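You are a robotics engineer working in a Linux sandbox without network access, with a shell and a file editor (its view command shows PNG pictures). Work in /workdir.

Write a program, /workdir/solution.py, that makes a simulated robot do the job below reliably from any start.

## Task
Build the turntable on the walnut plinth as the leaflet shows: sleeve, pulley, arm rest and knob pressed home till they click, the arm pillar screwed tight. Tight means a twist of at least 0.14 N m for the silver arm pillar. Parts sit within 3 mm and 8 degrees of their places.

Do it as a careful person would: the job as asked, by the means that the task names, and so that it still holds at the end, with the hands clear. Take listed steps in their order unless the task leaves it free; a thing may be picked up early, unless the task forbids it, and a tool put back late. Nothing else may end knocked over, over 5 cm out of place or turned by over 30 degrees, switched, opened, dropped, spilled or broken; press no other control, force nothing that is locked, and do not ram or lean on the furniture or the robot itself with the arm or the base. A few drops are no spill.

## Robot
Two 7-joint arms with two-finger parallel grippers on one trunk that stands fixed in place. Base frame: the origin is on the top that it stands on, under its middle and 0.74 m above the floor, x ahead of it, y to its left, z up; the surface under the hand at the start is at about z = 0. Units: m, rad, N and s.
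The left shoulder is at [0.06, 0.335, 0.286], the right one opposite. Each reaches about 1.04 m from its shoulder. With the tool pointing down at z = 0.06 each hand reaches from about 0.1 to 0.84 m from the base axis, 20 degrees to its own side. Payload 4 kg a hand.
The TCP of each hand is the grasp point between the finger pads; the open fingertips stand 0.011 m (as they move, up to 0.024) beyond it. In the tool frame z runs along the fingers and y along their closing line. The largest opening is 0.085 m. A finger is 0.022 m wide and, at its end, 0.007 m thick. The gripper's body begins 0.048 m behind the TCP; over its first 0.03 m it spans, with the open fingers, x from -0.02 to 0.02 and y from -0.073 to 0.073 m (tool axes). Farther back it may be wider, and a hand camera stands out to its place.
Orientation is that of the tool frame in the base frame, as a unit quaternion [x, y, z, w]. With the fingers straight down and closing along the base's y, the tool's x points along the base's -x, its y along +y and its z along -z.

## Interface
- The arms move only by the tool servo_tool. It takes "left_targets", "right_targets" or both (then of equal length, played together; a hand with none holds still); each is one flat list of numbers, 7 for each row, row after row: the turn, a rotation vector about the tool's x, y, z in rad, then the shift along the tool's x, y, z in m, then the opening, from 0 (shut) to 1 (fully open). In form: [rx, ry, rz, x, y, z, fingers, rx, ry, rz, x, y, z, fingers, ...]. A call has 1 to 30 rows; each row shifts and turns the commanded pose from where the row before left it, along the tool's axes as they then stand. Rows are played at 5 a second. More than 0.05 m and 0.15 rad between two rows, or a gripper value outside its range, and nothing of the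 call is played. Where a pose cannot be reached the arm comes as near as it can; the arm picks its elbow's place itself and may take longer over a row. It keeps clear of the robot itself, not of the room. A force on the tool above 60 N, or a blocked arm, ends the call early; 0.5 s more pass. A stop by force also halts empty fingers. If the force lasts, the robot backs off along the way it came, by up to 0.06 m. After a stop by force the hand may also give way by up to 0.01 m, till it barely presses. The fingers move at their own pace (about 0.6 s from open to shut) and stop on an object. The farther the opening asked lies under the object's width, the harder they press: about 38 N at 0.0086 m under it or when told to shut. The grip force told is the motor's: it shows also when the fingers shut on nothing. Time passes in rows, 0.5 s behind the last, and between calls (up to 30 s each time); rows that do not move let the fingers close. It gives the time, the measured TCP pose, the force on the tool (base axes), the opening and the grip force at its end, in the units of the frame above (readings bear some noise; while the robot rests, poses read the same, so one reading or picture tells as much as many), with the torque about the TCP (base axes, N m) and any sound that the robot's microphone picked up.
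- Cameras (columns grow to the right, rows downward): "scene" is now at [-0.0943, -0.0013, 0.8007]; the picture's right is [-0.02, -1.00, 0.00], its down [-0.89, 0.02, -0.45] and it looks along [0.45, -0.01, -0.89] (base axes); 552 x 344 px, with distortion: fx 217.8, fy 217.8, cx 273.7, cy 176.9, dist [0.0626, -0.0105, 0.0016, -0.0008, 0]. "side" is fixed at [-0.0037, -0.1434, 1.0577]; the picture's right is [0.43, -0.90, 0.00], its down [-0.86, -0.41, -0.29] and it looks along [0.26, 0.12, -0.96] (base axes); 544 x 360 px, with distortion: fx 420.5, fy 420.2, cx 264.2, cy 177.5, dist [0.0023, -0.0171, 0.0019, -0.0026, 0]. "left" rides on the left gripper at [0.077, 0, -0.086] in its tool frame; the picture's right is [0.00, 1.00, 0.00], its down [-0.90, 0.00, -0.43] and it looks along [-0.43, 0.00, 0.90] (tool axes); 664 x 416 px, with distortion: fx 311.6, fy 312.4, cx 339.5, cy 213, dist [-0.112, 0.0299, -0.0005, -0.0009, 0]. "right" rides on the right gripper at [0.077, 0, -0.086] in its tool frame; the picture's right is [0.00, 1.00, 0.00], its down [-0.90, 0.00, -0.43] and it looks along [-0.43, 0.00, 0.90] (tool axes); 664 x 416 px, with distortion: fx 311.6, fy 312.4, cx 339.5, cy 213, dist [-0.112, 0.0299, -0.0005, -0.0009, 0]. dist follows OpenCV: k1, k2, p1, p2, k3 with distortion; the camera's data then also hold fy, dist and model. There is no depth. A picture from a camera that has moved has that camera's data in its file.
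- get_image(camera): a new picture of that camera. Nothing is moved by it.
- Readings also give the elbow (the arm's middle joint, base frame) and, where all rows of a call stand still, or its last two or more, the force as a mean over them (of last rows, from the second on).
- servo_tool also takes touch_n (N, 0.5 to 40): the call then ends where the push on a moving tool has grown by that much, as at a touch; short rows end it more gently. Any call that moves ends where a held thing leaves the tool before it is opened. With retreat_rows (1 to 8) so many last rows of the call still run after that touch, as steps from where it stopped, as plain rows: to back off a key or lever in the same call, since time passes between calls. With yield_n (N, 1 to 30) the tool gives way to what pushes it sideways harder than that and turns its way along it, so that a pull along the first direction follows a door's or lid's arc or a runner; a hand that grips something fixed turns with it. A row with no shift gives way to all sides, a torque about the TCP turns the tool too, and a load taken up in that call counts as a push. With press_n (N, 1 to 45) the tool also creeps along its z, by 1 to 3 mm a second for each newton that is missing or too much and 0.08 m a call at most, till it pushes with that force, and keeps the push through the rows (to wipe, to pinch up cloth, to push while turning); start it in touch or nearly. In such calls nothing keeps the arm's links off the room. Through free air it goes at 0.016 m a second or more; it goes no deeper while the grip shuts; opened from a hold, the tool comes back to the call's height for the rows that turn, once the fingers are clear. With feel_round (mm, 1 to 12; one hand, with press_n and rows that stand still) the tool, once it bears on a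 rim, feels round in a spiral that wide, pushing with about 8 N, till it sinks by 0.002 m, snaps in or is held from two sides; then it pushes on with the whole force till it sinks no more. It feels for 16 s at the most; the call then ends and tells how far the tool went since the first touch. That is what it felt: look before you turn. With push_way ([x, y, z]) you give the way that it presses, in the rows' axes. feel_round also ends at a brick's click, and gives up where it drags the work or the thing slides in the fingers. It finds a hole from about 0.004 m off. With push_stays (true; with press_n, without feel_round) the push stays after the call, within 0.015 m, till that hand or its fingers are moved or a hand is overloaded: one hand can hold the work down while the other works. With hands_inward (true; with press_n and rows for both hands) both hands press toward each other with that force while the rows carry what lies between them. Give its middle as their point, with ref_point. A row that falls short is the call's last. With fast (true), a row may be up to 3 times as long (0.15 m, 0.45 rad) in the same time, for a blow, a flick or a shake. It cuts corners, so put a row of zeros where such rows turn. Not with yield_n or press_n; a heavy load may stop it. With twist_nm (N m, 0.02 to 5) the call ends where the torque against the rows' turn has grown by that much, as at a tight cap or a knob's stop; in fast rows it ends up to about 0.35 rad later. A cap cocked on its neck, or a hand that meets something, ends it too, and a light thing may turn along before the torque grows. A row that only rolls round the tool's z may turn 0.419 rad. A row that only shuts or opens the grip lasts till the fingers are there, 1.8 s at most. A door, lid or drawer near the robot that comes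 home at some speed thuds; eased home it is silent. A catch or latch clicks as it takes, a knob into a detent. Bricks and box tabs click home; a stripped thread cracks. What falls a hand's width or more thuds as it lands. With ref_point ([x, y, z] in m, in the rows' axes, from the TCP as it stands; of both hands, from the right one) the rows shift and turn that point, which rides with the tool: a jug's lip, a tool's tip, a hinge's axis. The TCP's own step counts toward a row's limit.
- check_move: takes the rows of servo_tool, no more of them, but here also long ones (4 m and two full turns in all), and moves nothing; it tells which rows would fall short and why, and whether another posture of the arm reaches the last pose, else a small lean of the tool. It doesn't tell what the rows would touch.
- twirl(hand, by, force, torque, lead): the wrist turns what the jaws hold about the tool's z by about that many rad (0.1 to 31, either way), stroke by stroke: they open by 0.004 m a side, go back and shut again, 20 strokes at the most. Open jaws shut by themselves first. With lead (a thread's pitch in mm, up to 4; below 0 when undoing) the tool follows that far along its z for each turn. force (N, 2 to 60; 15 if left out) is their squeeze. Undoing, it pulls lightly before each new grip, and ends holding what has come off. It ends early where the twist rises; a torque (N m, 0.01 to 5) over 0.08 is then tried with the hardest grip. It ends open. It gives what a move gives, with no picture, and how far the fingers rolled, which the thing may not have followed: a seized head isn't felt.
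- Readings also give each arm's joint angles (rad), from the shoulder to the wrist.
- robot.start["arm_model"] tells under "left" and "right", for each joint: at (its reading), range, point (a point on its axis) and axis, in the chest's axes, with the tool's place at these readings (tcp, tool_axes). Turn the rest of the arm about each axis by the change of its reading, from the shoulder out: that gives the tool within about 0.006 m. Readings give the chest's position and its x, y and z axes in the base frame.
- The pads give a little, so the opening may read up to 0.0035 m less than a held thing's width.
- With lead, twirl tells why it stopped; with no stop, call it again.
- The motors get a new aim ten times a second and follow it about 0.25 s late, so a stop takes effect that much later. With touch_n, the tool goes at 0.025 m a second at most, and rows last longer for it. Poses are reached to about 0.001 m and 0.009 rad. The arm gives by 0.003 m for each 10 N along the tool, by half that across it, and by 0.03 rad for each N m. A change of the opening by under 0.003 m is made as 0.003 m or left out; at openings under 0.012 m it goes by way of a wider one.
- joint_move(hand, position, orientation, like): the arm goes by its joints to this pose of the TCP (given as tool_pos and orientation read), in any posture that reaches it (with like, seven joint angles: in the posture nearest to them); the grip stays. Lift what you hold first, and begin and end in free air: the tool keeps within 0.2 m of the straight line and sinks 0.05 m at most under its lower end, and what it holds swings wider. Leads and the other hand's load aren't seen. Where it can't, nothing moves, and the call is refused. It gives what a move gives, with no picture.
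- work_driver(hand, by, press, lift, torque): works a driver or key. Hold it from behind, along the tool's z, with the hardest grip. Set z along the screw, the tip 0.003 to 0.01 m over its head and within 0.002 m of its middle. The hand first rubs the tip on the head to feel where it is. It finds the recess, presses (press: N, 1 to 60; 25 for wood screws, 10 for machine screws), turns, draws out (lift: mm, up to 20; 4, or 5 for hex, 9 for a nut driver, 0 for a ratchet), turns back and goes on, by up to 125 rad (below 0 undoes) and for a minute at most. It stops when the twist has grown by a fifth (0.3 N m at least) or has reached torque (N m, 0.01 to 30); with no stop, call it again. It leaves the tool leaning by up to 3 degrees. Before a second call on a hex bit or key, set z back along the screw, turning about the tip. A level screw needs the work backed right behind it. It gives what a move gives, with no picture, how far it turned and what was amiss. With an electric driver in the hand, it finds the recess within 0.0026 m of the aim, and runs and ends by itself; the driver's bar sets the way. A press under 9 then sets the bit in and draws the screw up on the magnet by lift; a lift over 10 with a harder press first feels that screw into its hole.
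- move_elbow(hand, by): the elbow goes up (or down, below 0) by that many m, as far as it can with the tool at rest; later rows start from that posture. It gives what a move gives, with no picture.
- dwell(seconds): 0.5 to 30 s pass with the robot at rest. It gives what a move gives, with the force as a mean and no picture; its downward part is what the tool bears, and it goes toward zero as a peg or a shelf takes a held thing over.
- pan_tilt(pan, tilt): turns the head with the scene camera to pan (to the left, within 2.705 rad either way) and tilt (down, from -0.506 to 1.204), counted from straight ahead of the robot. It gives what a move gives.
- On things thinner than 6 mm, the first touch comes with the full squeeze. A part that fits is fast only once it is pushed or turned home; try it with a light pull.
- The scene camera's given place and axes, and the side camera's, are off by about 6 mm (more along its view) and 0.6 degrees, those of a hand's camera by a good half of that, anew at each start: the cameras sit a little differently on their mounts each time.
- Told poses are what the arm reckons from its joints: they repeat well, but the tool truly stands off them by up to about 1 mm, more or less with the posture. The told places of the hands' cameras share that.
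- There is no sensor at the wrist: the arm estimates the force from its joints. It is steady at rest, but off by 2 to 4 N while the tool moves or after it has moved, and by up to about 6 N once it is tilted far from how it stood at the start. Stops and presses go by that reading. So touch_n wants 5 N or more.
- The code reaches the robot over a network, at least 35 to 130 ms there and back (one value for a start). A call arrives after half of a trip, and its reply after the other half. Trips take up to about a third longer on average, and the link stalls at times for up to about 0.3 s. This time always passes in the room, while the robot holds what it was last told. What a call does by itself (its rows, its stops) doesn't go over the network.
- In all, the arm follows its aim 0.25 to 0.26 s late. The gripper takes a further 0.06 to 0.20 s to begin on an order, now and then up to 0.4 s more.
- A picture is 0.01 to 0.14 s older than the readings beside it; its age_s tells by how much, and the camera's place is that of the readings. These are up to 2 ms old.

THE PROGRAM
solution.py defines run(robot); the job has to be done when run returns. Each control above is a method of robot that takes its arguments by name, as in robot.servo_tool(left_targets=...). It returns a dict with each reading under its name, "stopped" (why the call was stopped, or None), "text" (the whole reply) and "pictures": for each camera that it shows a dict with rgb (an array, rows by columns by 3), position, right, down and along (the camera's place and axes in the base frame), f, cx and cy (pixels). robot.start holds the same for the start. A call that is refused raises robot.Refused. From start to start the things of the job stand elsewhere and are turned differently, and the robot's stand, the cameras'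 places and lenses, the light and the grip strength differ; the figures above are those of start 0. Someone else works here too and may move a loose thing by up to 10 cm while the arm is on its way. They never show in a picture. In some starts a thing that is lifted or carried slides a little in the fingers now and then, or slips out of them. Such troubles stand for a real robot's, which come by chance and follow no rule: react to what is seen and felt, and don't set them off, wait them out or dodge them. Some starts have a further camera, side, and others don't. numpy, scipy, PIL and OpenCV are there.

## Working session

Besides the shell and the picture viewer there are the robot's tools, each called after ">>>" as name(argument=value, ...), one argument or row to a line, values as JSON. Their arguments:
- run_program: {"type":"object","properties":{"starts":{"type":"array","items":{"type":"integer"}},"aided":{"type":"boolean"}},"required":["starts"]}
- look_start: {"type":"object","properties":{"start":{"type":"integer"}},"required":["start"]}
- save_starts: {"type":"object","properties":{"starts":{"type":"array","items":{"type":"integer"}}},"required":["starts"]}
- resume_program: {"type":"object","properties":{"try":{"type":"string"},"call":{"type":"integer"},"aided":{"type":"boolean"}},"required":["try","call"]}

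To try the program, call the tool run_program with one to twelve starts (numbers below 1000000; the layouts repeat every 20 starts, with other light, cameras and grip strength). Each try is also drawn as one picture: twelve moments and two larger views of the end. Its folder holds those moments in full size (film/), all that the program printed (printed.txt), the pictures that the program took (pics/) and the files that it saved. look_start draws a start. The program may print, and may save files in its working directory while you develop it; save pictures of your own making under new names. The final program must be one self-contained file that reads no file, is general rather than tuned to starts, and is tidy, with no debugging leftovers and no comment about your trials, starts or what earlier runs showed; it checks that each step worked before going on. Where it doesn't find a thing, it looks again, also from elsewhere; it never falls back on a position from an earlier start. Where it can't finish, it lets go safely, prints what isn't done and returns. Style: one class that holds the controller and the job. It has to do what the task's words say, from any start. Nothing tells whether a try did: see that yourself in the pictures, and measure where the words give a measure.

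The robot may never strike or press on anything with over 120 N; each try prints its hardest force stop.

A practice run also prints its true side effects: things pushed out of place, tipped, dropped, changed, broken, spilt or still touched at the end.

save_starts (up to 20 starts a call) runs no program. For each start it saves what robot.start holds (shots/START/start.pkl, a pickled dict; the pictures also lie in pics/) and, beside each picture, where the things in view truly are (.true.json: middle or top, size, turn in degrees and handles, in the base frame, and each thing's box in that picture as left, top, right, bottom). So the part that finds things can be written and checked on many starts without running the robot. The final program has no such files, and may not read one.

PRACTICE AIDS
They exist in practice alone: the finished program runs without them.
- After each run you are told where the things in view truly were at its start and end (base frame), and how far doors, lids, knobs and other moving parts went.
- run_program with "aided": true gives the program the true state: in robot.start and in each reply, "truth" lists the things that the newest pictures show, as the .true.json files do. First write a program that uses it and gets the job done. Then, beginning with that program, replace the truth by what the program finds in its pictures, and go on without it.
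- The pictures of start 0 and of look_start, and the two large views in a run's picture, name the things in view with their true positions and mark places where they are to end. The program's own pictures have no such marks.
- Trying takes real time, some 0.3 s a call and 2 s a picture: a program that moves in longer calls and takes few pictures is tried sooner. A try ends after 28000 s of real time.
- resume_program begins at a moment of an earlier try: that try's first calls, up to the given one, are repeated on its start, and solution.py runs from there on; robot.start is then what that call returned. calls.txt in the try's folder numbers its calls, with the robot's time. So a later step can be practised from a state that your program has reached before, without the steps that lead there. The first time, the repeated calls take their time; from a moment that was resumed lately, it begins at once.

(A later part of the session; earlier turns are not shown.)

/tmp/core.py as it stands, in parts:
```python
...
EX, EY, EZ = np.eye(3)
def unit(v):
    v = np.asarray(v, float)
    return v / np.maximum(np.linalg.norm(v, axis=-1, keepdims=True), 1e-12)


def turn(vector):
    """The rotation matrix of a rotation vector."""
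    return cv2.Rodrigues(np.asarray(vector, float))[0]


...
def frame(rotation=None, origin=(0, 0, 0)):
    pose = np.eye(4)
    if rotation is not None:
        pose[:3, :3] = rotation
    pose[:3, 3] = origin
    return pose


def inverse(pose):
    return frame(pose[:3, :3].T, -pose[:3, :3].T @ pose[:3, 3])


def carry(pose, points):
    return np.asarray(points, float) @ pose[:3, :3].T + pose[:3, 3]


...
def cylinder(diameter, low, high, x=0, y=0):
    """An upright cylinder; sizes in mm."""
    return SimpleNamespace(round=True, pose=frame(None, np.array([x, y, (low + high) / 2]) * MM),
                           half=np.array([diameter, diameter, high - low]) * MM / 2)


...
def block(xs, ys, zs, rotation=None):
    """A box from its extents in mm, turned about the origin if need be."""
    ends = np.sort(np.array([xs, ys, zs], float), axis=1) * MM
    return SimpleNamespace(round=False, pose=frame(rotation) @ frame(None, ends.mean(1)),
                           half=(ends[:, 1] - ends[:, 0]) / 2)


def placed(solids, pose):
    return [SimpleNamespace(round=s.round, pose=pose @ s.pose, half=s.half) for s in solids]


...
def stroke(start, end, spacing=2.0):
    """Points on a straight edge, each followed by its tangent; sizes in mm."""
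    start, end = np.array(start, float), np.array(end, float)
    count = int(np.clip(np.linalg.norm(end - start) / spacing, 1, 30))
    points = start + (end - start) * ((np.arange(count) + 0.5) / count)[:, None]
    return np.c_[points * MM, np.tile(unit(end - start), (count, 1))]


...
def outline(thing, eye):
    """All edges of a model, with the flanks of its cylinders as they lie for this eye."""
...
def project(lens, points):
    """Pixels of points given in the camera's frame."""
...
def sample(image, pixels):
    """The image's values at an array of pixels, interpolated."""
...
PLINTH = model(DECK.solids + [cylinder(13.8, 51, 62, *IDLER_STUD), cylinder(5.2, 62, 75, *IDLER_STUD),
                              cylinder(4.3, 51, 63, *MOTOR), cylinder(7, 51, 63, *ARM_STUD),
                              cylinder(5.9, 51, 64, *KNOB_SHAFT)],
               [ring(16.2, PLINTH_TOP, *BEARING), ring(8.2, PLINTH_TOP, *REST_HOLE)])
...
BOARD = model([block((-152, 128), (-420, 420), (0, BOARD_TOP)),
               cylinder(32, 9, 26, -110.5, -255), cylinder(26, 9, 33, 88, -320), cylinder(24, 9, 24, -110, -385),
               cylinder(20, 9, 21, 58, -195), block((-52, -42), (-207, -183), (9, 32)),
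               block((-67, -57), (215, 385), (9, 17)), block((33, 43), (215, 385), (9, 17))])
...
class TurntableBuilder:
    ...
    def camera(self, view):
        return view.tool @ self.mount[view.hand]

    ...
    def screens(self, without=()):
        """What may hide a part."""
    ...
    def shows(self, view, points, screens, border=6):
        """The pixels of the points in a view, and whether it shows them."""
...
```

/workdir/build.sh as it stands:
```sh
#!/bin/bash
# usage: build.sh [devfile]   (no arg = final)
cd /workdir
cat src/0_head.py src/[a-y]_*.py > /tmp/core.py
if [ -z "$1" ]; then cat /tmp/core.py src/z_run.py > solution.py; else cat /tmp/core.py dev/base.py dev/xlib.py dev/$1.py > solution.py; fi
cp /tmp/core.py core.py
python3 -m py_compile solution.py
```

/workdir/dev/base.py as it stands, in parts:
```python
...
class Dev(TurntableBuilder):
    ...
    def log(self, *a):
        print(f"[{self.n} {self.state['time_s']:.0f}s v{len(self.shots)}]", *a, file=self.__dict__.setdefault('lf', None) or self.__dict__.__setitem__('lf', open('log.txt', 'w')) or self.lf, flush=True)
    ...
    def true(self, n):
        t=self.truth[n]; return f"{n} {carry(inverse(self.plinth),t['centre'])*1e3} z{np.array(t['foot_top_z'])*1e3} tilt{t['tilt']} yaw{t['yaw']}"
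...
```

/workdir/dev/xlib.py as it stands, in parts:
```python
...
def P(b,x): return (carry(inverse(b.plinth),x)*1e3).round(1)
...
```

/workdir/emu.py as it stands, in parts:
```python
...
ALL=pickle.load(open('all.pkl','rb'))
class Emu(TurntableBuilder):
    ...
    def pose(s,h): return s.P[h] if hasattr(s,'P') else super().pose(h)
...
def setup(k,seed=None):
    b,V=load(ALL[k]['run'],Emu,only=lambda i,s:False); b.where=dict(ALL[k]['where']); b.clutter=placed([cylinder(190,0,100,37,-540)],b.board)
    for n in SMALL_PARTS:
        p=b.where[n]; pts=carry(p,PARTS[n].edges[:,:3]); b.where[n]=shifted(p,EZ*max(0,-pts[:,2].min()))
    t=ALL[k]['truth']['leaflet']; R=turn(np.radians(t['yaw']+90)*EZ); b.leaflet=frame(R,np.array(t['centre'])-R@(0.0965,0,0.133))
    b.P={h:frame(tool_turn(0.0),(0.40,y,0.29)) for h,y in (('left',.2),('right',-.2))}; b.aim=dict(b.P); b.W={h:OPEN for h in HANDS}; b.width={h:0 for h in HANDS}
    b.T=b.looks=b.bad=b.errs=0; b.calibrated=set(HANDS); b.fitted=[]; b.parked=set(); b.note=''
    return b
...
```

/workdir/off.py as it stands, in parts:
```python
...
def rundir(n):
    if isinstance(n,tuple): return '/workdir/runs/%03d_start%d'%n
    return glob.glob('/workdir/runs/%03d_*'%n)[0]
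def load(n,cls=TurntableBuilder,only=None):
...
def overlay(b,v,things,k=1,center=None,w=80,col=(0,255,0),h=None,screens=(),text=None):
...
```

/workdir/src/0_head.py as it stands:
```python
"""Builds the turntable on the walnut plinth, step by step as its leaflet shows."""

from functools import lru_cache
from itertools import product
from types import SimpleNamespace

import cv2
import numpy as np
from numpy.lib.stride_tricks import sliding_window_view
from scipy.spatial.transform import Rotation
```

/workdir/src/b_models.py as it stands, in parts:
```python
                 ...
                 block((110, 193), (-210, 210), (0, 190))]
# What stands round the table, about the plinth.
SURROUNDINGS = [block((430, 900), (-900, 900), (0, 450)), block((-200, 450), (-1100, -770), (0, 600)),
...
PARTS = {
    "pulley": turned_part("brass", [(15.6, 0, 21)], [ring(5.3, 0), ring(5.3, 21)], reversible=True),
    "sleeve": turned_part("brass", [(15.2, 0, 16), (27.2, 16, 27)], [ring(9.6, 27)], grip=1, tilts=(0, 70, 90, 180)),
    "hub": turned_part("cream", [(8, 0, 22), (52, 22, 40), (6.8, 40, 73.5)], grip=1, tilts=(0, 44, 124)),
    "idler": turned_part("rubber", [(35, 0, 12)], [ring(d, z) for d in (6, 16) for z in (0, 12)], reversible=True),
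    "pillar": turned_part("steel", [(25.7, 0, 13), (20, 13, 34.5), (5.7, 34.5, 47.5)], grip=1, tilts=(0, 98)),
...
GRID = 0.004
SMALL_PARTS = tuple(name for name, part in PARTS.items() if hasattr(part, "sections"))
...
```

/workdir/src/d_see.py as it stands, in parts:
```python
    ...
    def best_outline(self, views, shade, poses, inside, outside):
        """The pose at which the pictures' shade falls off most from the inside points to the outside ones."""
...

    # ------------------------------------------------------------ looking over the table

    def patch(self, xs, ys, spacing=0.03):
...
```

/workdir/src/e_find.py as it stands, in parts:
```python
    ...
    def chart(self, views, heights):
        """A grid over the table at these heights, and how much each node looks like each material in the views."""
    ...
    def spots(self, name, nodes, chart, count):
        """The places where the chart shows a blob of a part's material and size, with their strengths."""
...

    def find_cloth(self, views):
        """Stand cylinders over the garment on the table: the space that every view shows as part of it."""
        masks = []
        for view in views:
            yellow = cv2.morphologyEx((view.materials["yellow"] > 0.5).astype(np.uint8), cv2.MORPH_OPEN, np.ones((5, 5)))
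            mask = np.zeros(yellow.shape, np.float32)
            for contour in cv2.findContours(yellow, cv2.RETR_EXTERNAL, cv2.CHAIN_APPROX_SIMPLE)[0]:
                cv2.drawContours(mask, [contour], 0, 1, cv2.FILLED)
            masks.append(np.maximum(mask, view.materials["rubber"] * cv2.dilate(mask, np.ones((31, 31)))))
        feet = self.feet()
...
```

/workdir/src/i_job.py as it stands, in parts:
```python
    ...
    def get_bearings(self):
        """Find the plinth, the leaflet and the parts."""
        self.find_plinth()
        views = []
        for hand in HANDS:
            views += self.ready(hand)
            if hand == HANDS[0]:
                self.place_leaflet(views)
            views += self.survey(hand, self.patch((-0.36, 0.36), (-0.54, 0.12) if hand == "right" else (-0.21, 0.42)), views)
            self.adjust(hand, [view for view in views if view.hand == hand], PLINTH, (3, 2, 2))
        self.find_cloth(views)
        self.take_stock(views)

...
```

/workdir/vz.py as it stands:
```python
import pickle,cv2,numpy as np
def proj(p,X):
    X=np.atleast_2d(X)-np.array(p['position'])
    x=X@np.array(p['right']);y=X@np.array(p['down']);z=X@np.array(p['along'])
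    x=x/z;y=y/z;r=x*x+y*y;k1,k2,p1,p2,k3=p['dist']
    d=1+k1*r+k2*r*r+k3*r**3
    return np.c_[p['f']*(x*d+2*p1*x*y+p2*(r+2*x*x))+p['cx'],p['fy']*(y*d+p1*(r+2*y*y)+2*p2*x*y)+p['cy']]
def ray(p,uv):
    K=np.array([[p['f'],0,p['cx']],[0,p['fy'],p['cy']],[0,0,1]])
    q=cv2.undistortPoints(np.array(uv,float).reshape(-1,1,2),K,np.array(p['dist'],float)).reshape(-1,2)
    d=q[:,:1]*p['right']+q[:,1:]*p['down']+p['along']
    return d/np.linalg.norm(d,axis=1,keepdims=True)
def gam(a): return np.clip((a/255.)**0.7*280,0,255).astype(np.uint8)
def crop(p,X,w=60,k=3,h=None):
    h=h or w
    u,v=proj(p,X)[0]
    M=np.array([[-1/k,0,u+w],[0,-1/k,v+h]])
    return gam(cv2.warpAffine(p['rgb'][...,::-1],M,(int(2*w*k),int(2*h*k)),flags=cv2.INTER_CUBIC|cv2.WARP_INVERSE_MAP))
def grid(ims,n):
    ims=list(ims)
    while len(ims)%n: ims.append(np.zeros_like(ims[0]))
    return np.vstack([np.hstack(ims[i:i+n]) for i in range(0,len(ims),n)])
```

```bash
cd /workdir; cat > t14.py <<'E'
from emu import *
import json
for k in range(20):
    T={}
    for f in glob.glob(f'shots/{k}/**/*.true.json',recursive=True):
        j=json.load(open(f))
        for t in (j if isinstance(j,list) else j.get('things',[])): T[t['name']]=t
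    p=T['walnut plinth']; F=frame(turn(np.radians(p['yaw']+90)*EZ),np.array(p['centre'])*(1,1,0))
    if k==0: print(T['yellow t-shirt'])
    print(k,*[(n[:8],(carry(inverse(F),t.get('centre') or t.get('top'))*1e3).round().astype(int).tolist()) for n,t in T.items() if 'shirt' in n or 'short' in n],end='; ')
ims=[]
for r in [(8,37),(20,0),(7,21),(8,36),(7,30),(20,2),(8,33),(8,34)]:
    b,V=load(r,only=lambda i,s:s['tag'] in('cal','survey','')); V=[v for v in V if v]; b.where={}
    c=carry(b.board,(0.037,-0.53,0.03)); 
    g=np.stack(np.meshgrid(np.arange(-.1,.18,.0008),np.arange(-.69,-.38,.0008),0.02,indexing='ij'),-1)[:,:,0]; P=carry(b.board,g)
    S=b.screens(); best=max(V,key=lambda v:b.shows(v,P[::8,::8].reshape(-1,3),S)[1].mean()+unit(b.camera(v)[:3,3]-c)[2]*2)
    im=gam(sample(best.rgb,project(best.lens,carry(inverse(b.camera(best)),P)))[...,::-1]).copy()
    for x in np.arange(-.1,.18,.05): cv2.line(im,(0,int((x+.1)/.0008)),(8,int((x+.1)/.0008)),(0,0,255))
    cv2.circle(im,(int(.16/.0008),int(.137/.0008)),int(.095/.0008),(0,255,0)); ims.append(im)
cv2.imwrite('v/a.png',grid(ims,4))
E
python3 t14.py
```

```text
{'name': 'yellow t-shirt', 'centre': [0.384, -0.45, 0.035], 'corners': [[0.396, -0.357, 0.007], [0.275, -0.382, 0.004], [0.395, -0.562, 0.011], [0.486, -0.514, 0.008]], 'top_z': 0.127, 'own_corners': [[0.303, -0.445, 0.002], [0.379, -0.427, 0.001], [0.4, -0.548, 0.001], [0.323, -0.377, 0.003]], 'lies_open': 0.17, 'neck': [0.476, -0.503, 0.002]}
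0 ('yellow t', [37, -530, 35]); 1; 2 ('yellow t', [37, -530, 35]); 3 ('yellow t', [37, -530, 35]); 4 ('yellow t', [37, -530, 35]); 5 ('yellow t', [37, -530, 35]); 6 ('yellow t', [37, -530, 35]); 7 ('yellow t', [9, -537, 35]); 8 ('yellow t', [37, -530, 35]); 9 ('yellow t', [37, -530, 35]); 10 ('yellow t', [37, -530, 35]); 11 ('yellow t', [37, -530, 35]); 12 ('yellow t', [37, -530, 35]); 13 ('yellow t', [37, -530, 35]); 14 ('yellow t', [37, -530, 35]); 15 ('yellow t', [37, -530, 35]); 16 ('yellow t', [37, -530, 35]); 17 ('yellow t', [37, -530, 35]); 18 ('yellow t', [37, -530, 35]); 19 ('yellow t', [37, -530, 35]); 
```

View /workdir/v/a.png

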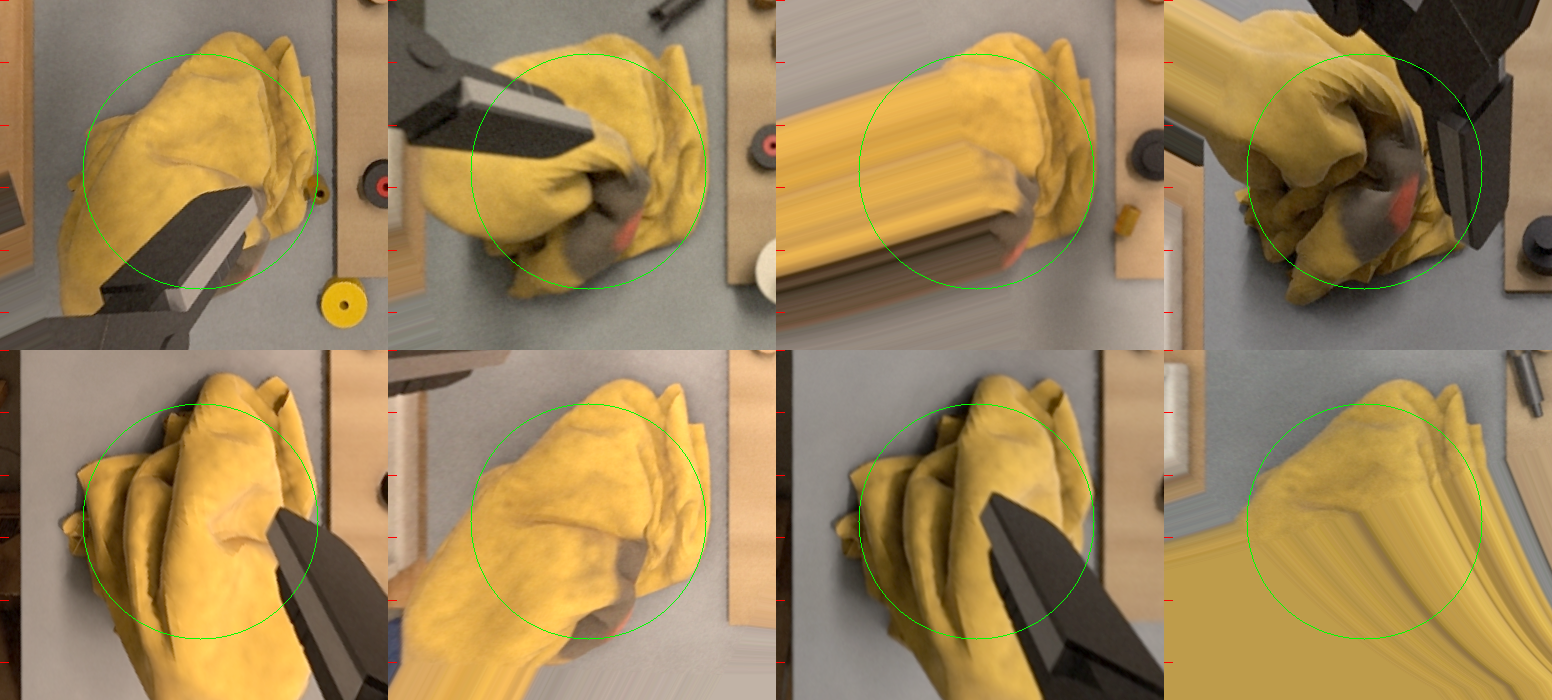

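```bash
cd /workdir; cat > t14.py <<'E'
from emu import *
import json
for k in range(20):
    T={}
    for f in glob.glob(f'shots/{k}/**/*.true.json',recursive=True):
        j=json.load(open(f))
        for t in (j if isinstance(j,list) else j.get('things',[])): T[t['name']]=t
    p=T['turntable project board']; F=frame(turn(np.radians(p['yaw']+90)*EZ),np.array(p['centre'])*(1,1,0))
    print(k,p['yaw'],*[(n[:7],*(carry(inverse(F),t['centre'])*1e3).round().astype(int).tolist(),t.get('yaw'),t.get('tilt')) for n,t in T.items() if n in('walnut plinth','tonearm','spoked platter','silver arm pillar')])
E
python3 t14.py
```

```text
0 -90.0 ('walnut ', 12, 0, 42, -90.0, 0) ('spoked ', 0, 300, 22, -90.0, 0) ('tonearm', 14, -195, 33, -90.0, 0) ('silver ', -35, -320, 33, -90.0, 0)Traceback (most recent call last):
  File "/workdir/t14.py", line 8, in <module>
    p=T['turntable project board']; F=frame(turn(np.radians(p['yaw']+90)*EZ),np.array(p['centre'])*(1,1,0))
      ~^^^^^^^^^^^^^^^^^^^^^^^^^^^
KeyError: 'turntable project board'
```

```bash
cd /workdir; cat > t14.py <<'E'
from emu import *
for k in range(20):
    T=ALL[k]['truth']; p=T['platter']; F=frame(turn(np.radians(p['yaw']+90)*EZ),np.array(p['centre'])*(1,1,0))
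    print(k,p['yaw'],*[(n[:4],*(carry(inverse(F),t['centre'])*1e3).round().astype(int).tolist(),t.get('yaw'),t.get('tilt')) for n,t in T.items() if n in('plinth','tonearm','pillar')])
ims=[]
for r in [(7,27),(7,21)]:
    b,V=load(r); b.where={}
    for y in (-0.3,0.25):
        c=carry(b.board,(0,y,0.01)); v=min(V,key=lambda v:np.linalg.norm(project(v.lens,carry(inverse(b.camera(v)),c))-(332,180))+1e3*(carry(inverse(b.camera(v)),c)[2]<0.1))
        ims.append(overlay(b,v,[(BOARD,b.board),(PLINTH,b.plinth,(0,0,255))],1.1))
cv2.imwrite('v/a.png',grid(ims,2))
E
python3 t14.py
```

```text
0 -90.0 ('plin', 12, -300, 42, -90.0, 0) ('tone', 14, -495, 33, -90.0, 0) ('pill', -35, -620, 33, -90.0, 0)
1 -90.0 ('plin', 12, -300, 42, -90.0, 0) ('tone', 14, -495, 33, -90.0, 0) ('pill', -35, -620, 33, -90.0, 0)
2 -90.0 ('plin', 12, -300, 42, -90.0, 0) ('tone', 14, -495, 33, -90.0, 0) ('pill', -35, -620, 33, -90.0, 0)
3 -90.0 ('plin', 12, -300, 42, -90.0, 0) ('tone', 14, -495, 33, -90.0, 0) ('pill', -35, -620, 33, -90.0, 0)
4 -90.0 ('plin', 12, -300, 42, -90.0, 0) ('tone', 14, -495, 33, -90.0, 0) ('pill', -35, -620, 33, -90.0, 0)
5 -90.0 ('plin', 12, -300, 42, -90.0, 0) ('tone', 14, -495, 33, -90.0, 0) ('pill', -35, -620, 33, -90.0, 0)
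6 -90.0 ('plin', 12, -300, 42, -90.0, 0) ('tone', 14, -495, 33, -90.0, 0) ('pill', -35, -620, 33, -90.0, 0)
7 -88.0 ('plin', 12, -301, 42, -88.0, 0) ('tone', 13, -495, 33, -88.0, 0) ('pill', -37, -620, 33, -88.0, 0)
8 -90.0 ('plin', 12, -300, 42, -90.0, 0) ('tone', 14, -495, 33, -90.0, 0) ('pill', -35, -620, 33, -90.0, 0)
9 -90.0 ('plin', 12, -300, 42, -90.0, 0) ('tone', 14, -495, 33, -90.0, 0) ('pill', -35, -620, 33, -90.0, 0)
10 -90.0 ('plin', 12, -300, 42, -90.0, 0) ('tone', 14, -495, 33, -90.0, 0) ('pill', -35, -620, 33, -90.0, 0)
11 -90.0 ('plin', 12, -300, 42, -90.0, 0) ('tone', 14, -495, 33, -90.0, 0) ('pill', -35, -620, 33, -90.0, 0)
12 -90.0 ('plin', 12, -300, 42, -90.0, 0) ('tone', 14, -495, 33, -90.0, 0) ('pill', -35, -620, 33, -90.0, 0)
13 -90.0 ('plin', 12, -300, 42, -90.0, 0) ('tone', 14, -495, 33, -90.0, 0) ('pill', -35, -620, 33, -90.0, 0)
14 -90.0 ('plin', 12, -300, 42, -90.0, 0) ('tone', 14, -495, 33, -90.0, 0) ('pill', -35, -620, 33, -90.0, 0)
15 -90.0 ('plin', 12, -300, 42, -90.0, 0) ('tone', 14, -495, 33, -90.0, 0) ('pill', -35, -620, 33, -90.0, 0)
16 -90.0 ('plin', 12, -300, 42, -90.0, 0) ('tone', 14, -495, 33, -90.0, 0) ('pill', -35, -620, 33, -90.0, 0)
17 -90.0 ('plin', 12, -300, 42, -90.0, 0) ('tone', 14, -495, 33, -90.0, 0) ('pill', -35, -620, 33, -90.0, 0)
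18 -90.0 ('plin', 12, -300, 42, -90.0, 0) ('tone', 14, -495, 33, -90.0, 0) ('pill', -35, -620, 33, -90.0, 0)
19 -90.0 ('plin', 12, -300, 42, -90.0, 0) ('tone', 14, -495, 33, -90.0, 0) ('pill', -35, -620, 33, -90.0, 0)
```

View /workdir/v/a.png

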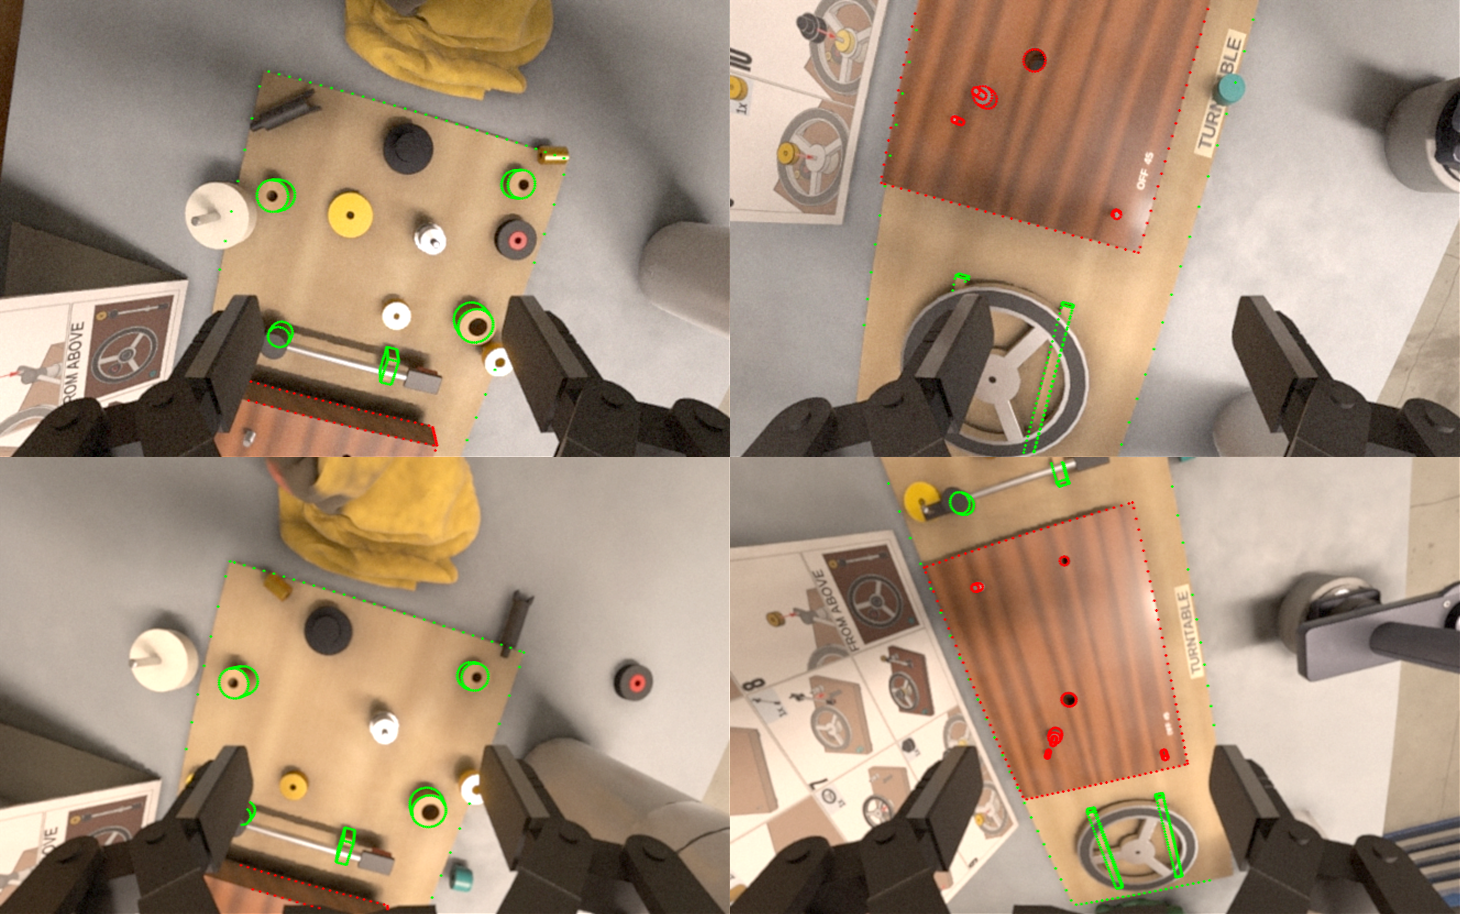

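```bash
cd /workdir; cat > t15.py <<'E'
from off import *
xs,ys,zs=np.arange(-.1,.17,.005),np.arange(-.67,-.40,.005),np.arange(0.003,0.14,0.005)
G=np.stack(np.meshgrid(xs,ys,zs,indexing='ij'),-1).reshape(-1,3); I=np.zeros(len(G)); O=I.copy()
for r in [(8,s) for s in (31,32,33,34,35,36,37,38,39,29,22,24)]+[(20,s) for s in (0,1,2)]:
    b,V=load(r,only=lambda i,s:i<34); b.where={}; S=b.screens(); P=carry(b.board,G)
    for v in V:
        if not v: continue
        px,seen=b.shows(v,P,S)
        if seen.sum()<500: continue
        L=np.log(v.image+8); m=((L[...,1]-L[...,2])-1.0*np.maximum(L[...,0]-L[...,1],0)>0.25).astype(np.uint8)
        m=cv2.morphologyEx(m,cv2.MORPH_OPEN,np.ones((3,3))); grey=(m==0)&(v.image[...,1]>0.75*np.median(v.image[...,1]))&(L[...,0]-L[...,1]<0.4)
        I[seen]+=1; O[seen]+=sample(grey.astype(np.float32),px[seen])
F=((O/np.maximum(I,1)<0.06)&(I>5)).reshape(len(xs),len(ys),len(zs)); H=(F*zs).max(2)
np.set_printoptions(linewidth=250); print('    ',' '.join(f'{-y*1e3:3.0f}' for y in ys[::2]))
for x,row in zip(xs[::2],H[::2,::2]): print(f'{x*1e3:4.0f}',' '.join(f'{h*1e3:3.0f}' if h else '  .' for h in row))
E
python3 t15.py
```

```text
     670 660 650 640 630 620 610 600 590 580 570 560 550 540 530 520 510 500 490 480 470 460 450 440 430 420 410
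-100 133   .   .   .   .   .   .   .   .   .   .   .   .   .   .   .   .   .   .   .   .   .   .   .   .   .   .
 -90 108   .   .   .   .   .   .   .   .   .   .   .   .   .   .   .   .   .   .   .   .   .   .   .   .   .   .
 -80   .   .   .   .   .   .   .   .   .   .   .   .   .   .   .   .   .   .   .   .   .   .   .   .   .   .   .
 -70 108   .   .   .   .   .   .   .   .   .   .   .   .   .   .  18  18  13   .   .   .   .   .   .   .   .   .
 -60  98   .   .   .   .   .   .   .   .   .   .   .   .   8  23  28  33  28  18   3   8  18   .   .   .   .   .
 -50 103   .   .   .   .   . 133 138   .   .   .   .   8  38  38  38  38  38  33  13  13  23   .   .   .   .   .
 -40 113   .   .   .   .   . 123 138 138   .   .   3  33  53  58 118 123  48  43  33  18  23   .   .   .   .   .
 -30 103   .   .   .   . 113 118 128 133 138  28  68  58  68  73  68 123  58  53  48  28  28  23   .   .   .   .
 -20  98   .   .   .   . 108 113   .   .  58  68  73  93 118 128  83  83  68  63  53  43  33  28   .   .   .   .
 -10   .   .   .   .   .   .   .  18  53  68  83 123 133 138 138  88  88  93  68  63  58  43  38  13   .   .   .
   0   .   .   .   .   .   .  18  43 128 128  98 123 138 138 138 138 108  93  78  68  58  48  43  33   .   .   .
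  10   .   .   .   .   .  18  33  83  93 103 138 138 138 138 138 138  98  93 103  68  73  58  43  33   .   .   .
  20   .   .   .   .   8  98  73  83 103 128 133 138 138 133 138 138 103 123  93  63  73  48  43  33   .   .   .
  30   .   .   .   .  78  63  73  93 113 123 123 123 128 138 138 138 113 108 108  88  53  58  43  33   .   .   .
  40   .   .   .   .  53  68  68  88 108 113 113 113 118 123 138 138 118 113 113 103  58  43  28  33   .   .   .
  50   .   .   .  43  68  83  63  83 103 113 108 108 118 123 128 133 128 118 118  98  38  43  28   8   .   .   .
  60   .   .   .   8  58  63  53  73  93 108 108 113 118 123 128 128 123 113 103 103  78  33  23   .   .   .   .
  70   .   .   .   3  38  23  43  68  83 103 103 113 123 128 123 138 118 108  93  93  28  28  18   .   .   .   .
  80   .   .   .   .   8  18  28  53  58  93 103 113 123 123 133 138 138 123  98  68  28  18  13   .   .   .   .
  90   .   .   .   .   8  13  23  33  38  73  78  93 108 118 128 138 138 128  63  48  13   8   .   .   .   .   .
 100   .   .   .   .   8  13  18  23  33  68  78  93 108 108 138 138 103 133 138   8   .   .   .   .   .   .   .
 110   .   .   .   .   3   8  13  18  28  38  38  88  98  98 133 138 133 133 138   .   .   .   .   .   .   .   .
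 120   .   .   .   .   8  13  18  23  28  33  38  38  43 123 133 108  38 138   .   .   .   .   .   .   .   .   .
 130   .   .   .   .   .   8  13  18  23  28  33  33  38  38 128  28   .   .   .   .   .   .   .   .   .   .   .
 140   .   .   .   .   .   .   .   8  13  18  23  23  23  18  18   .   .   .   .   .   .   .   .   .   .   .   .
 150   .   .   .   .   .   .   .   .   .   .   .   .   .   .   .   .   .   .   .   .   .   .   .   .   .   .   .
 160   .   .   .   .   .   .   .   .   .   .   .   .   .   .   .   .   .   .   .   .   .   .   .   .   .   .   .
```

```bash
cd /workdir; python3 - <<'E'
p='src/b_models.py'; s=open(p).read()
s=s.replace('''# What stands round''','''# The crumpled shirt at the board's end: its heap, and its outline on the table.
SHIRT = [cylinder(178, 0, 35, -2, -8), block((-97, 48), (30, 80), (0, 25)), cylinder(100, 0, 35, 58, -50),
         cylinder(155, 35, 70, 0, -12), cylinder(125, 70, 128, 13, -10)]
SHIRT_HEM = [(-109, 15), (-99, 70), (-47, 90), (13, 93), (55, 72), (83, 30), (106, -10), (106, -65), (83, -103),
             (18, -112), (-27, -92), (-67, -40)]
# What stands round''')
open(p,'w').write(s)
p='src/e_find.py'; s=open(p).read()
s=s[:s.index('\n    def find_cloth')]
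open(p,'w').write(s)
p='src/d_see.py'; s=open(p).read()
s=s.replace('''    # ------------------------------------------------------------ looking over the table
''','''    def place_shirt(self, views):
        """Place the shirt by its yellow outline."""
        hem = np.vstack([stroke((*a, 8), (*b, 8), 15)[:, :3] for a, b in zip(SHIRT_HEM, SHIRT_HEM[1:] + SHIRT_HEM)])
        poses = np.array([self.board @ frame(None, (x, y, 0))
                          for x, y in product(np.arange(-0.1, 0.18, 0.005), np.arange(-0.65, -0.45, 0.005))])
        self.clutter = placed(SHIRT, self.best_outline(views, lambda rgb: 0.5 * np.log(rgb[..., 1] / rgb[..., 2]), poses,
                                                       hem * (0.9, 0.9, 2), hem * (1.1, 1.1, 0)))

    # ------------------------------------------------------------ looking over the table
''')
open(p,'w').write(s)
p='src/i_job.py'; s=open(p).read()
s=s.replace("self.find_cloth(views)","self.place_shirt(views)")
open(p,'w').write(s)
s=open('emu.py').read()
s=s.replace("placed([cylinder(190,0,100,37,-540)],b.board)","placed(SHIRT,b.board@frame(None,(0.037,-0.53,0)))")
open('emu.py','w').write(s)
E
./build.sh a1; cat > t16.py <<'E'
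from off import *
import sys
R=[(7,s) for s in (21,22,23,24,25,26,27,28,30)]+[(8,s) for s in (31,32,33,34,35,36,37,38,39,29,22,24)]+[(20,s) for s in (0,1,2,11)]
def survey(r):
    d=pickle.load(open(rundir(r)+'/dump.pkl','rb')); n=next((i for i,s in enumerate(d['shots']) if s['tag'] not in('cal','survey','')),99); del d
    b,V=load(r,only=lambda i,s:i<n); V=[v for v in V if v]; b.where={}; b.fitted=[]; b.truth={**b.truth,**V[-1].truth}
    t=b.truth['leaflet']; Rr=turn(np.radians(t['yaw']+90)*EZ); b.leaflet=frame(Rr,np.array(t['centre'])-Rr@(0.0965,0,0.133))
    if r[0]==20:
        t=b.truth['plinth']; b.plinth=b.board
    b.place_shirt(V); return b,V
if __name__=='__main__':
  for r in R:
    b,V=survey(r); t0=time.time(); nodes,chart=b.chart(V,np.array([0.006,0.014,0.024,0.036])); out=[]
    for n in SMALL_PARTS:
        S=b.spots(n,nodes,chart,12); d=[np.linalg.norm((p-b.truth[n]['centre'])[:2]) for p,_ in S]; k=next((i for i,x in enumerate(d) if x<0.008+0.5*PARTS[n].radius),-1)
        out.append(f"{n[:3]} {k}:{S[k][1]:.2f}/{d[k]*1e3:.0f}")
    print(r,len(V),(carry(inverse(b.board),b.clutter[0].pose[:3,3])[:2]*1e3).round()+(2,8),*out,round(time.time()-t0))
E
python3 t16.py
```

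```text
(7, 21) 12 [  25. -525.] pul 4:0.66/4 sle 2:0.60/4 hub 0:0.55/5 idl 0:0.61/3 pil 0:0.65/6 kno 0:0.79/0 res 0:0.75/22 cou 0:0.74/1 ada 0:0.59/8 wei 0:0.72/1 1
(7, 22) 9 [  30. -530.] pul 3:0.71/1 sle 1:0.65/5 hub 0:0.55/4 idl 0:0.58/4 pil 5:0.59/6 kno -1:0.08/31 res 5:0.73/12 cou 3:0.61/4 ada 0:0.74/1 wei 0:0.68/8 1
(7, 23) 13 [  30. -525.] pul 6:0.58/2 sle 3:0.51/3 hub 0:0.68/0 idl 0:0.59/2 pil 4:0.60/6 kno 0:0.77/2 res -1:0.65/192 cou 1:0.65/3 ada 0:0.70/3 wei 0:0.69/1 1
(7, 24) 12 [  30. -525.] pul 0:0.79/2 sle 2:0.54/2 hub 0:0.69/2 idl 0:0.59/2 pil 0:0.65/6 kno 0:0.79/3 res -1:0.66/764 cou 0:0.66/1 ada 0:0.56/2 wei 0:0.71/2 1
(7, 25) 13 [  25. -525.] pul 5:0.66/2 sle 2:0.52/3 hub 1:0.59/10 idl 0:0.62/2 pil 11:0.59/7 kno 0:0.77/2 res 3:0.72/21 cou 1:0.66/3 ada 0:0.68/2 wei 0:0.72/3 1
(7, 26) 13 [  25. -525.] pul 6:0.63/4 sle 2:0.63/0 hub 0:0.65/2 idl 0:0.60/2 pil 7:0.56/6 kno 0:0.80/1 res -1:0.66/623 cou 1:0.68/1 ada 0:0.68/3 wei 0:0.71/2 1
(7, 27) 12 [   0. -530.] pul 5:0.61/4 sle 1:0.56/3 hub 0:0.69/3 idl 0:0.61/1 pil 7:0.60/6 kno 0:0.54/3 res -1:0.67/263 cou 5:0.50/2 ada 0:0.74/2 wei 0:0.71/4 1
(7, 28) 12 [  25. -525.] pul 3:0.67/1 sle 8:0.46/2 hub 0:0.62/4 idl 0:0.62/3 pil 0:0.63/2 kno 0:0.77/3 res -1:0.62/224 cou 4:0.57/2 ada 0:0.72/2 wei 1:0.62/12 1
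(7, 30) 13 [  25. -525.] pul 0:0.79/1 sle 1:0.61/3 hub 2:0.57/5 idl 0:0.60/1 pil 1:0.63/3 kno 0:0.75/3 res -1:0.61/105 cou -1:0.46/456 ada 0:0.71/2 wei 0:0.72/3 1
(8, 31) 12 [  30. -525.] pul 8:0.57/4 sle 3:0.57/3 hub 0:0.70/1 idl 0:0.58/3 pil 0:0.64/5 kno 0:0.78/2 res 7:0.67/17 cou 0:0.71/2 ada 0:0.62/6 wei 8:0.46/8 1
(8, 32) 13 [  30. -530.] pul 1:0.75/2 sle 10:0.43/1 hub -1:0.39/340 idl 0:0.60/2 pil 4:0.61/6 kno 0:0.77/3 res 1:0.75/20 cou 4:0.51/2 ada 0:0.70/0 wei 1:0.57/10 1
(8, 33) 13 [  25. -525.] pul 0:0.79/3 sle 10:0.36/2 hub 0:0.65/4 idl 0:0.61/2 pil 2:0.63/7 kno 0:0.69/3 res 4:0.72/20 cou 5:0.48/1 ada 0:0.71/1 wei 0:0.72/3 1
(8, 34) 13 [  30. -525.] pul 1:0.73/2 sle 1:0.53/3 hub 0:0.68/3 idl 0:0.64/2 pil 2:0.61/6 kno 0:0.68/1 res -1:0.64/385 cou 8:0.48/3 ada 0:0.73/4 wei 0:0.72/2 1
(8, 35) 13 [  25. -525.] pul 3:0.65/1 sle 6:0.43/2 hub 0:0.59/7 idl 0:0.58/3 pil 1:0.62/3 kno 0:0.64/3 res 4:0.71/22 cou 1:0.57/1 ada 0:0.72/1 wei 0:0.71/6 1
(8, 36) 13 [  25. -525.] pul -1:0.52/178 sle 5:0.45/5 hub 0:0.67/3 idl 0:0.64/3 pil 6:0.57/6 kno 0:0.79/0 res -1:0.69/346 cou 1:0.66/2 ada 0:0.67/2 wei 1:0.67/1 1
(8, 37) 13 [  25. -525.] pul -1:0.53/34 sle 1:0.59/4 hub 0:0.69/3 idl 0:0.61/1 pil 0:0.65/6 kno 0:0.78/2 res 10:0.66/4 cou 5:0.54/1 ada 0:0.66/2 wei 1:0.63/1 1
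(8, 38) 13 [  30. -525.] pul 0:0.81/0 sle 6:0.45/1 hub 0:0.69/2 idl 0:0.58/2 pil 0:0.62/8 kno 0:0.78/2 res 1:0.76/19 cou 1:0.58/3 ada 1:0.45/4 wei 0:0.72/2 1
(8, 39) 13 [  30. -525.] pul 7:0.59/7 sle 6:0.47/4 hub 0:0.57/9 idl 0:0.61/2 pil 1:0.64/2 kno 0:0.62/3 res 2:0.75/22 cou 1:0.66/1 ada 0:0.63/3 wei 0:0.70/6 1
(8, 29) 13 [  25. -525.] pul 4:0.65/3 sle 6:0.40/2 hub 0:0.55/4 idl 0:0.63/1 pil 4:0.61/6 kno 0:0.76/1 res 4:0.72/13 cou 1:0.60/3 ada 0:0.71/2 wei 0:0.72/6 1
(8, 22) 13 [  30. -525.] pul 2:0.73/3 sle 3:0.57/5 hub 0:0.63/4 idl 0:0.58/4 pil -1:0.59/542 kno 0:0.63/3 res 1:0.73/12 cou 3:0.62/2 ada 0:0.74/1 wei 0:0.65/9 1
(8, 24) 13 [  25. -525.] pul 0:0.82/2 sle 0:0.61/2 hub 0:0.69/2 idl 0:0.61/2 pil 0:0.67/2 kno 0:0.79/3 res 8:0.69/7 cou 2:0.59/1 ada 0:0.55/2 wei 0:0.71/3 1
(20, 0) 25 [  25. -525.] pul 1:0.56/3 sle 6:0.44/2 hub 0:0.68/3 idl 0:0.61/0 pil 1:0.59/6 kno 0:0.70/1 res 1:0.75/24 cou 1:0.56/2 ada 0:0.56/2 wei 2:0.61/11 3
(20, 1) 22 [  35. -530.] pul 4:0.69/3 sle 2:0.55/4 hub 7:0.53/6 idl 0:0.60/1 pil 4:0.60/6 kno 0:0.80/0 res 2:0.72/14 cou 0:0.68/1 ada 0:0.55/8 wei 0:0.72/1 2
(20, 2) 25 [  30. -530.] pul 3:0.70/3 sle 1:0.57/5 hub 4:0.45/3 idl 0:0.57/4 pil 3:0.59/3 kno 1:0.71/1 res 6:0.72/8 cou 3:0.58/2 ada 0:0.74/1 wei 0:0.65/12 2
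(20, 11) 22 [  25. -525.] pul 5:0.60/3 sle 1:0.65/3 hub 4:0.50/3 idl 0:0.59/1 pil 5:0.58/7 kno 0:0.68/1 res 4:0.69/23 cou 5:0.51/3 ada 0:0.68/2 wei 4:0.44/11 2
```

```bash
cd /workdir; python3 - <<'E'
p='src/b_models.py'; s=open(p).read()
a=s.index('SHIRT_HEM = '); b=s.index('# What stands round')
s=s[:a]+'''SHIRT_HEM = [(-117, 19), (-107, 74), (-55, 94), (5, 97), (47, 76), (75, 34), (98, -6), (98, -61), (75, -99),
             (10, -108), (-35, -88), (-75, -36)]
'''+s[b:]
open(p,'w').write(s)
E
./build.sh a1; sed -n '/^def materials/,/^# ---/p' src/a_geo.py | head -3; cat > t17.py <<'E'
from t16 import *
ims=[]
for r in [(7,24),(7,26),(8,36),(8,34)]:
    b,V=survey(r); nodes,chart=b.chart(V,np.array([0.006,0.014,0.024,0.036]))
    row=[]
    for m,ns in (('dark',('rest','weight')),('brass',('pulley','sleeve','counterweight')),('steel',('pillar',))):
        im=cv2.cvtColor(cv2.resize((chart[m][:2].max(0)*255).astype(np.uint8),None,fx=1.5,fy=1.5),cv2.COLOR_GRAY2BGR)
        for n in ns:
            x,y,_=carry(inverse(b.board),b.truth[n]['centre']); cv2.circle(im,(int((y+.67)/GRID*1.5),int((x+.4)/GRID*1.5)),14,(0,0,255))
        ims.append(im)
cv2.imwrite('v/a.png',grid(ims,3))
E
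python3 t17.py
```

```text
def materials(image, field):
    """How much each pixel looks like each of the kit's materials."""
    small = cv2.medianBlur(cv2.resize(image, None, fx=0.25, fy=0.25, interpolation=cv2.INTER_AREA).astype(np.uint8), 39)
```

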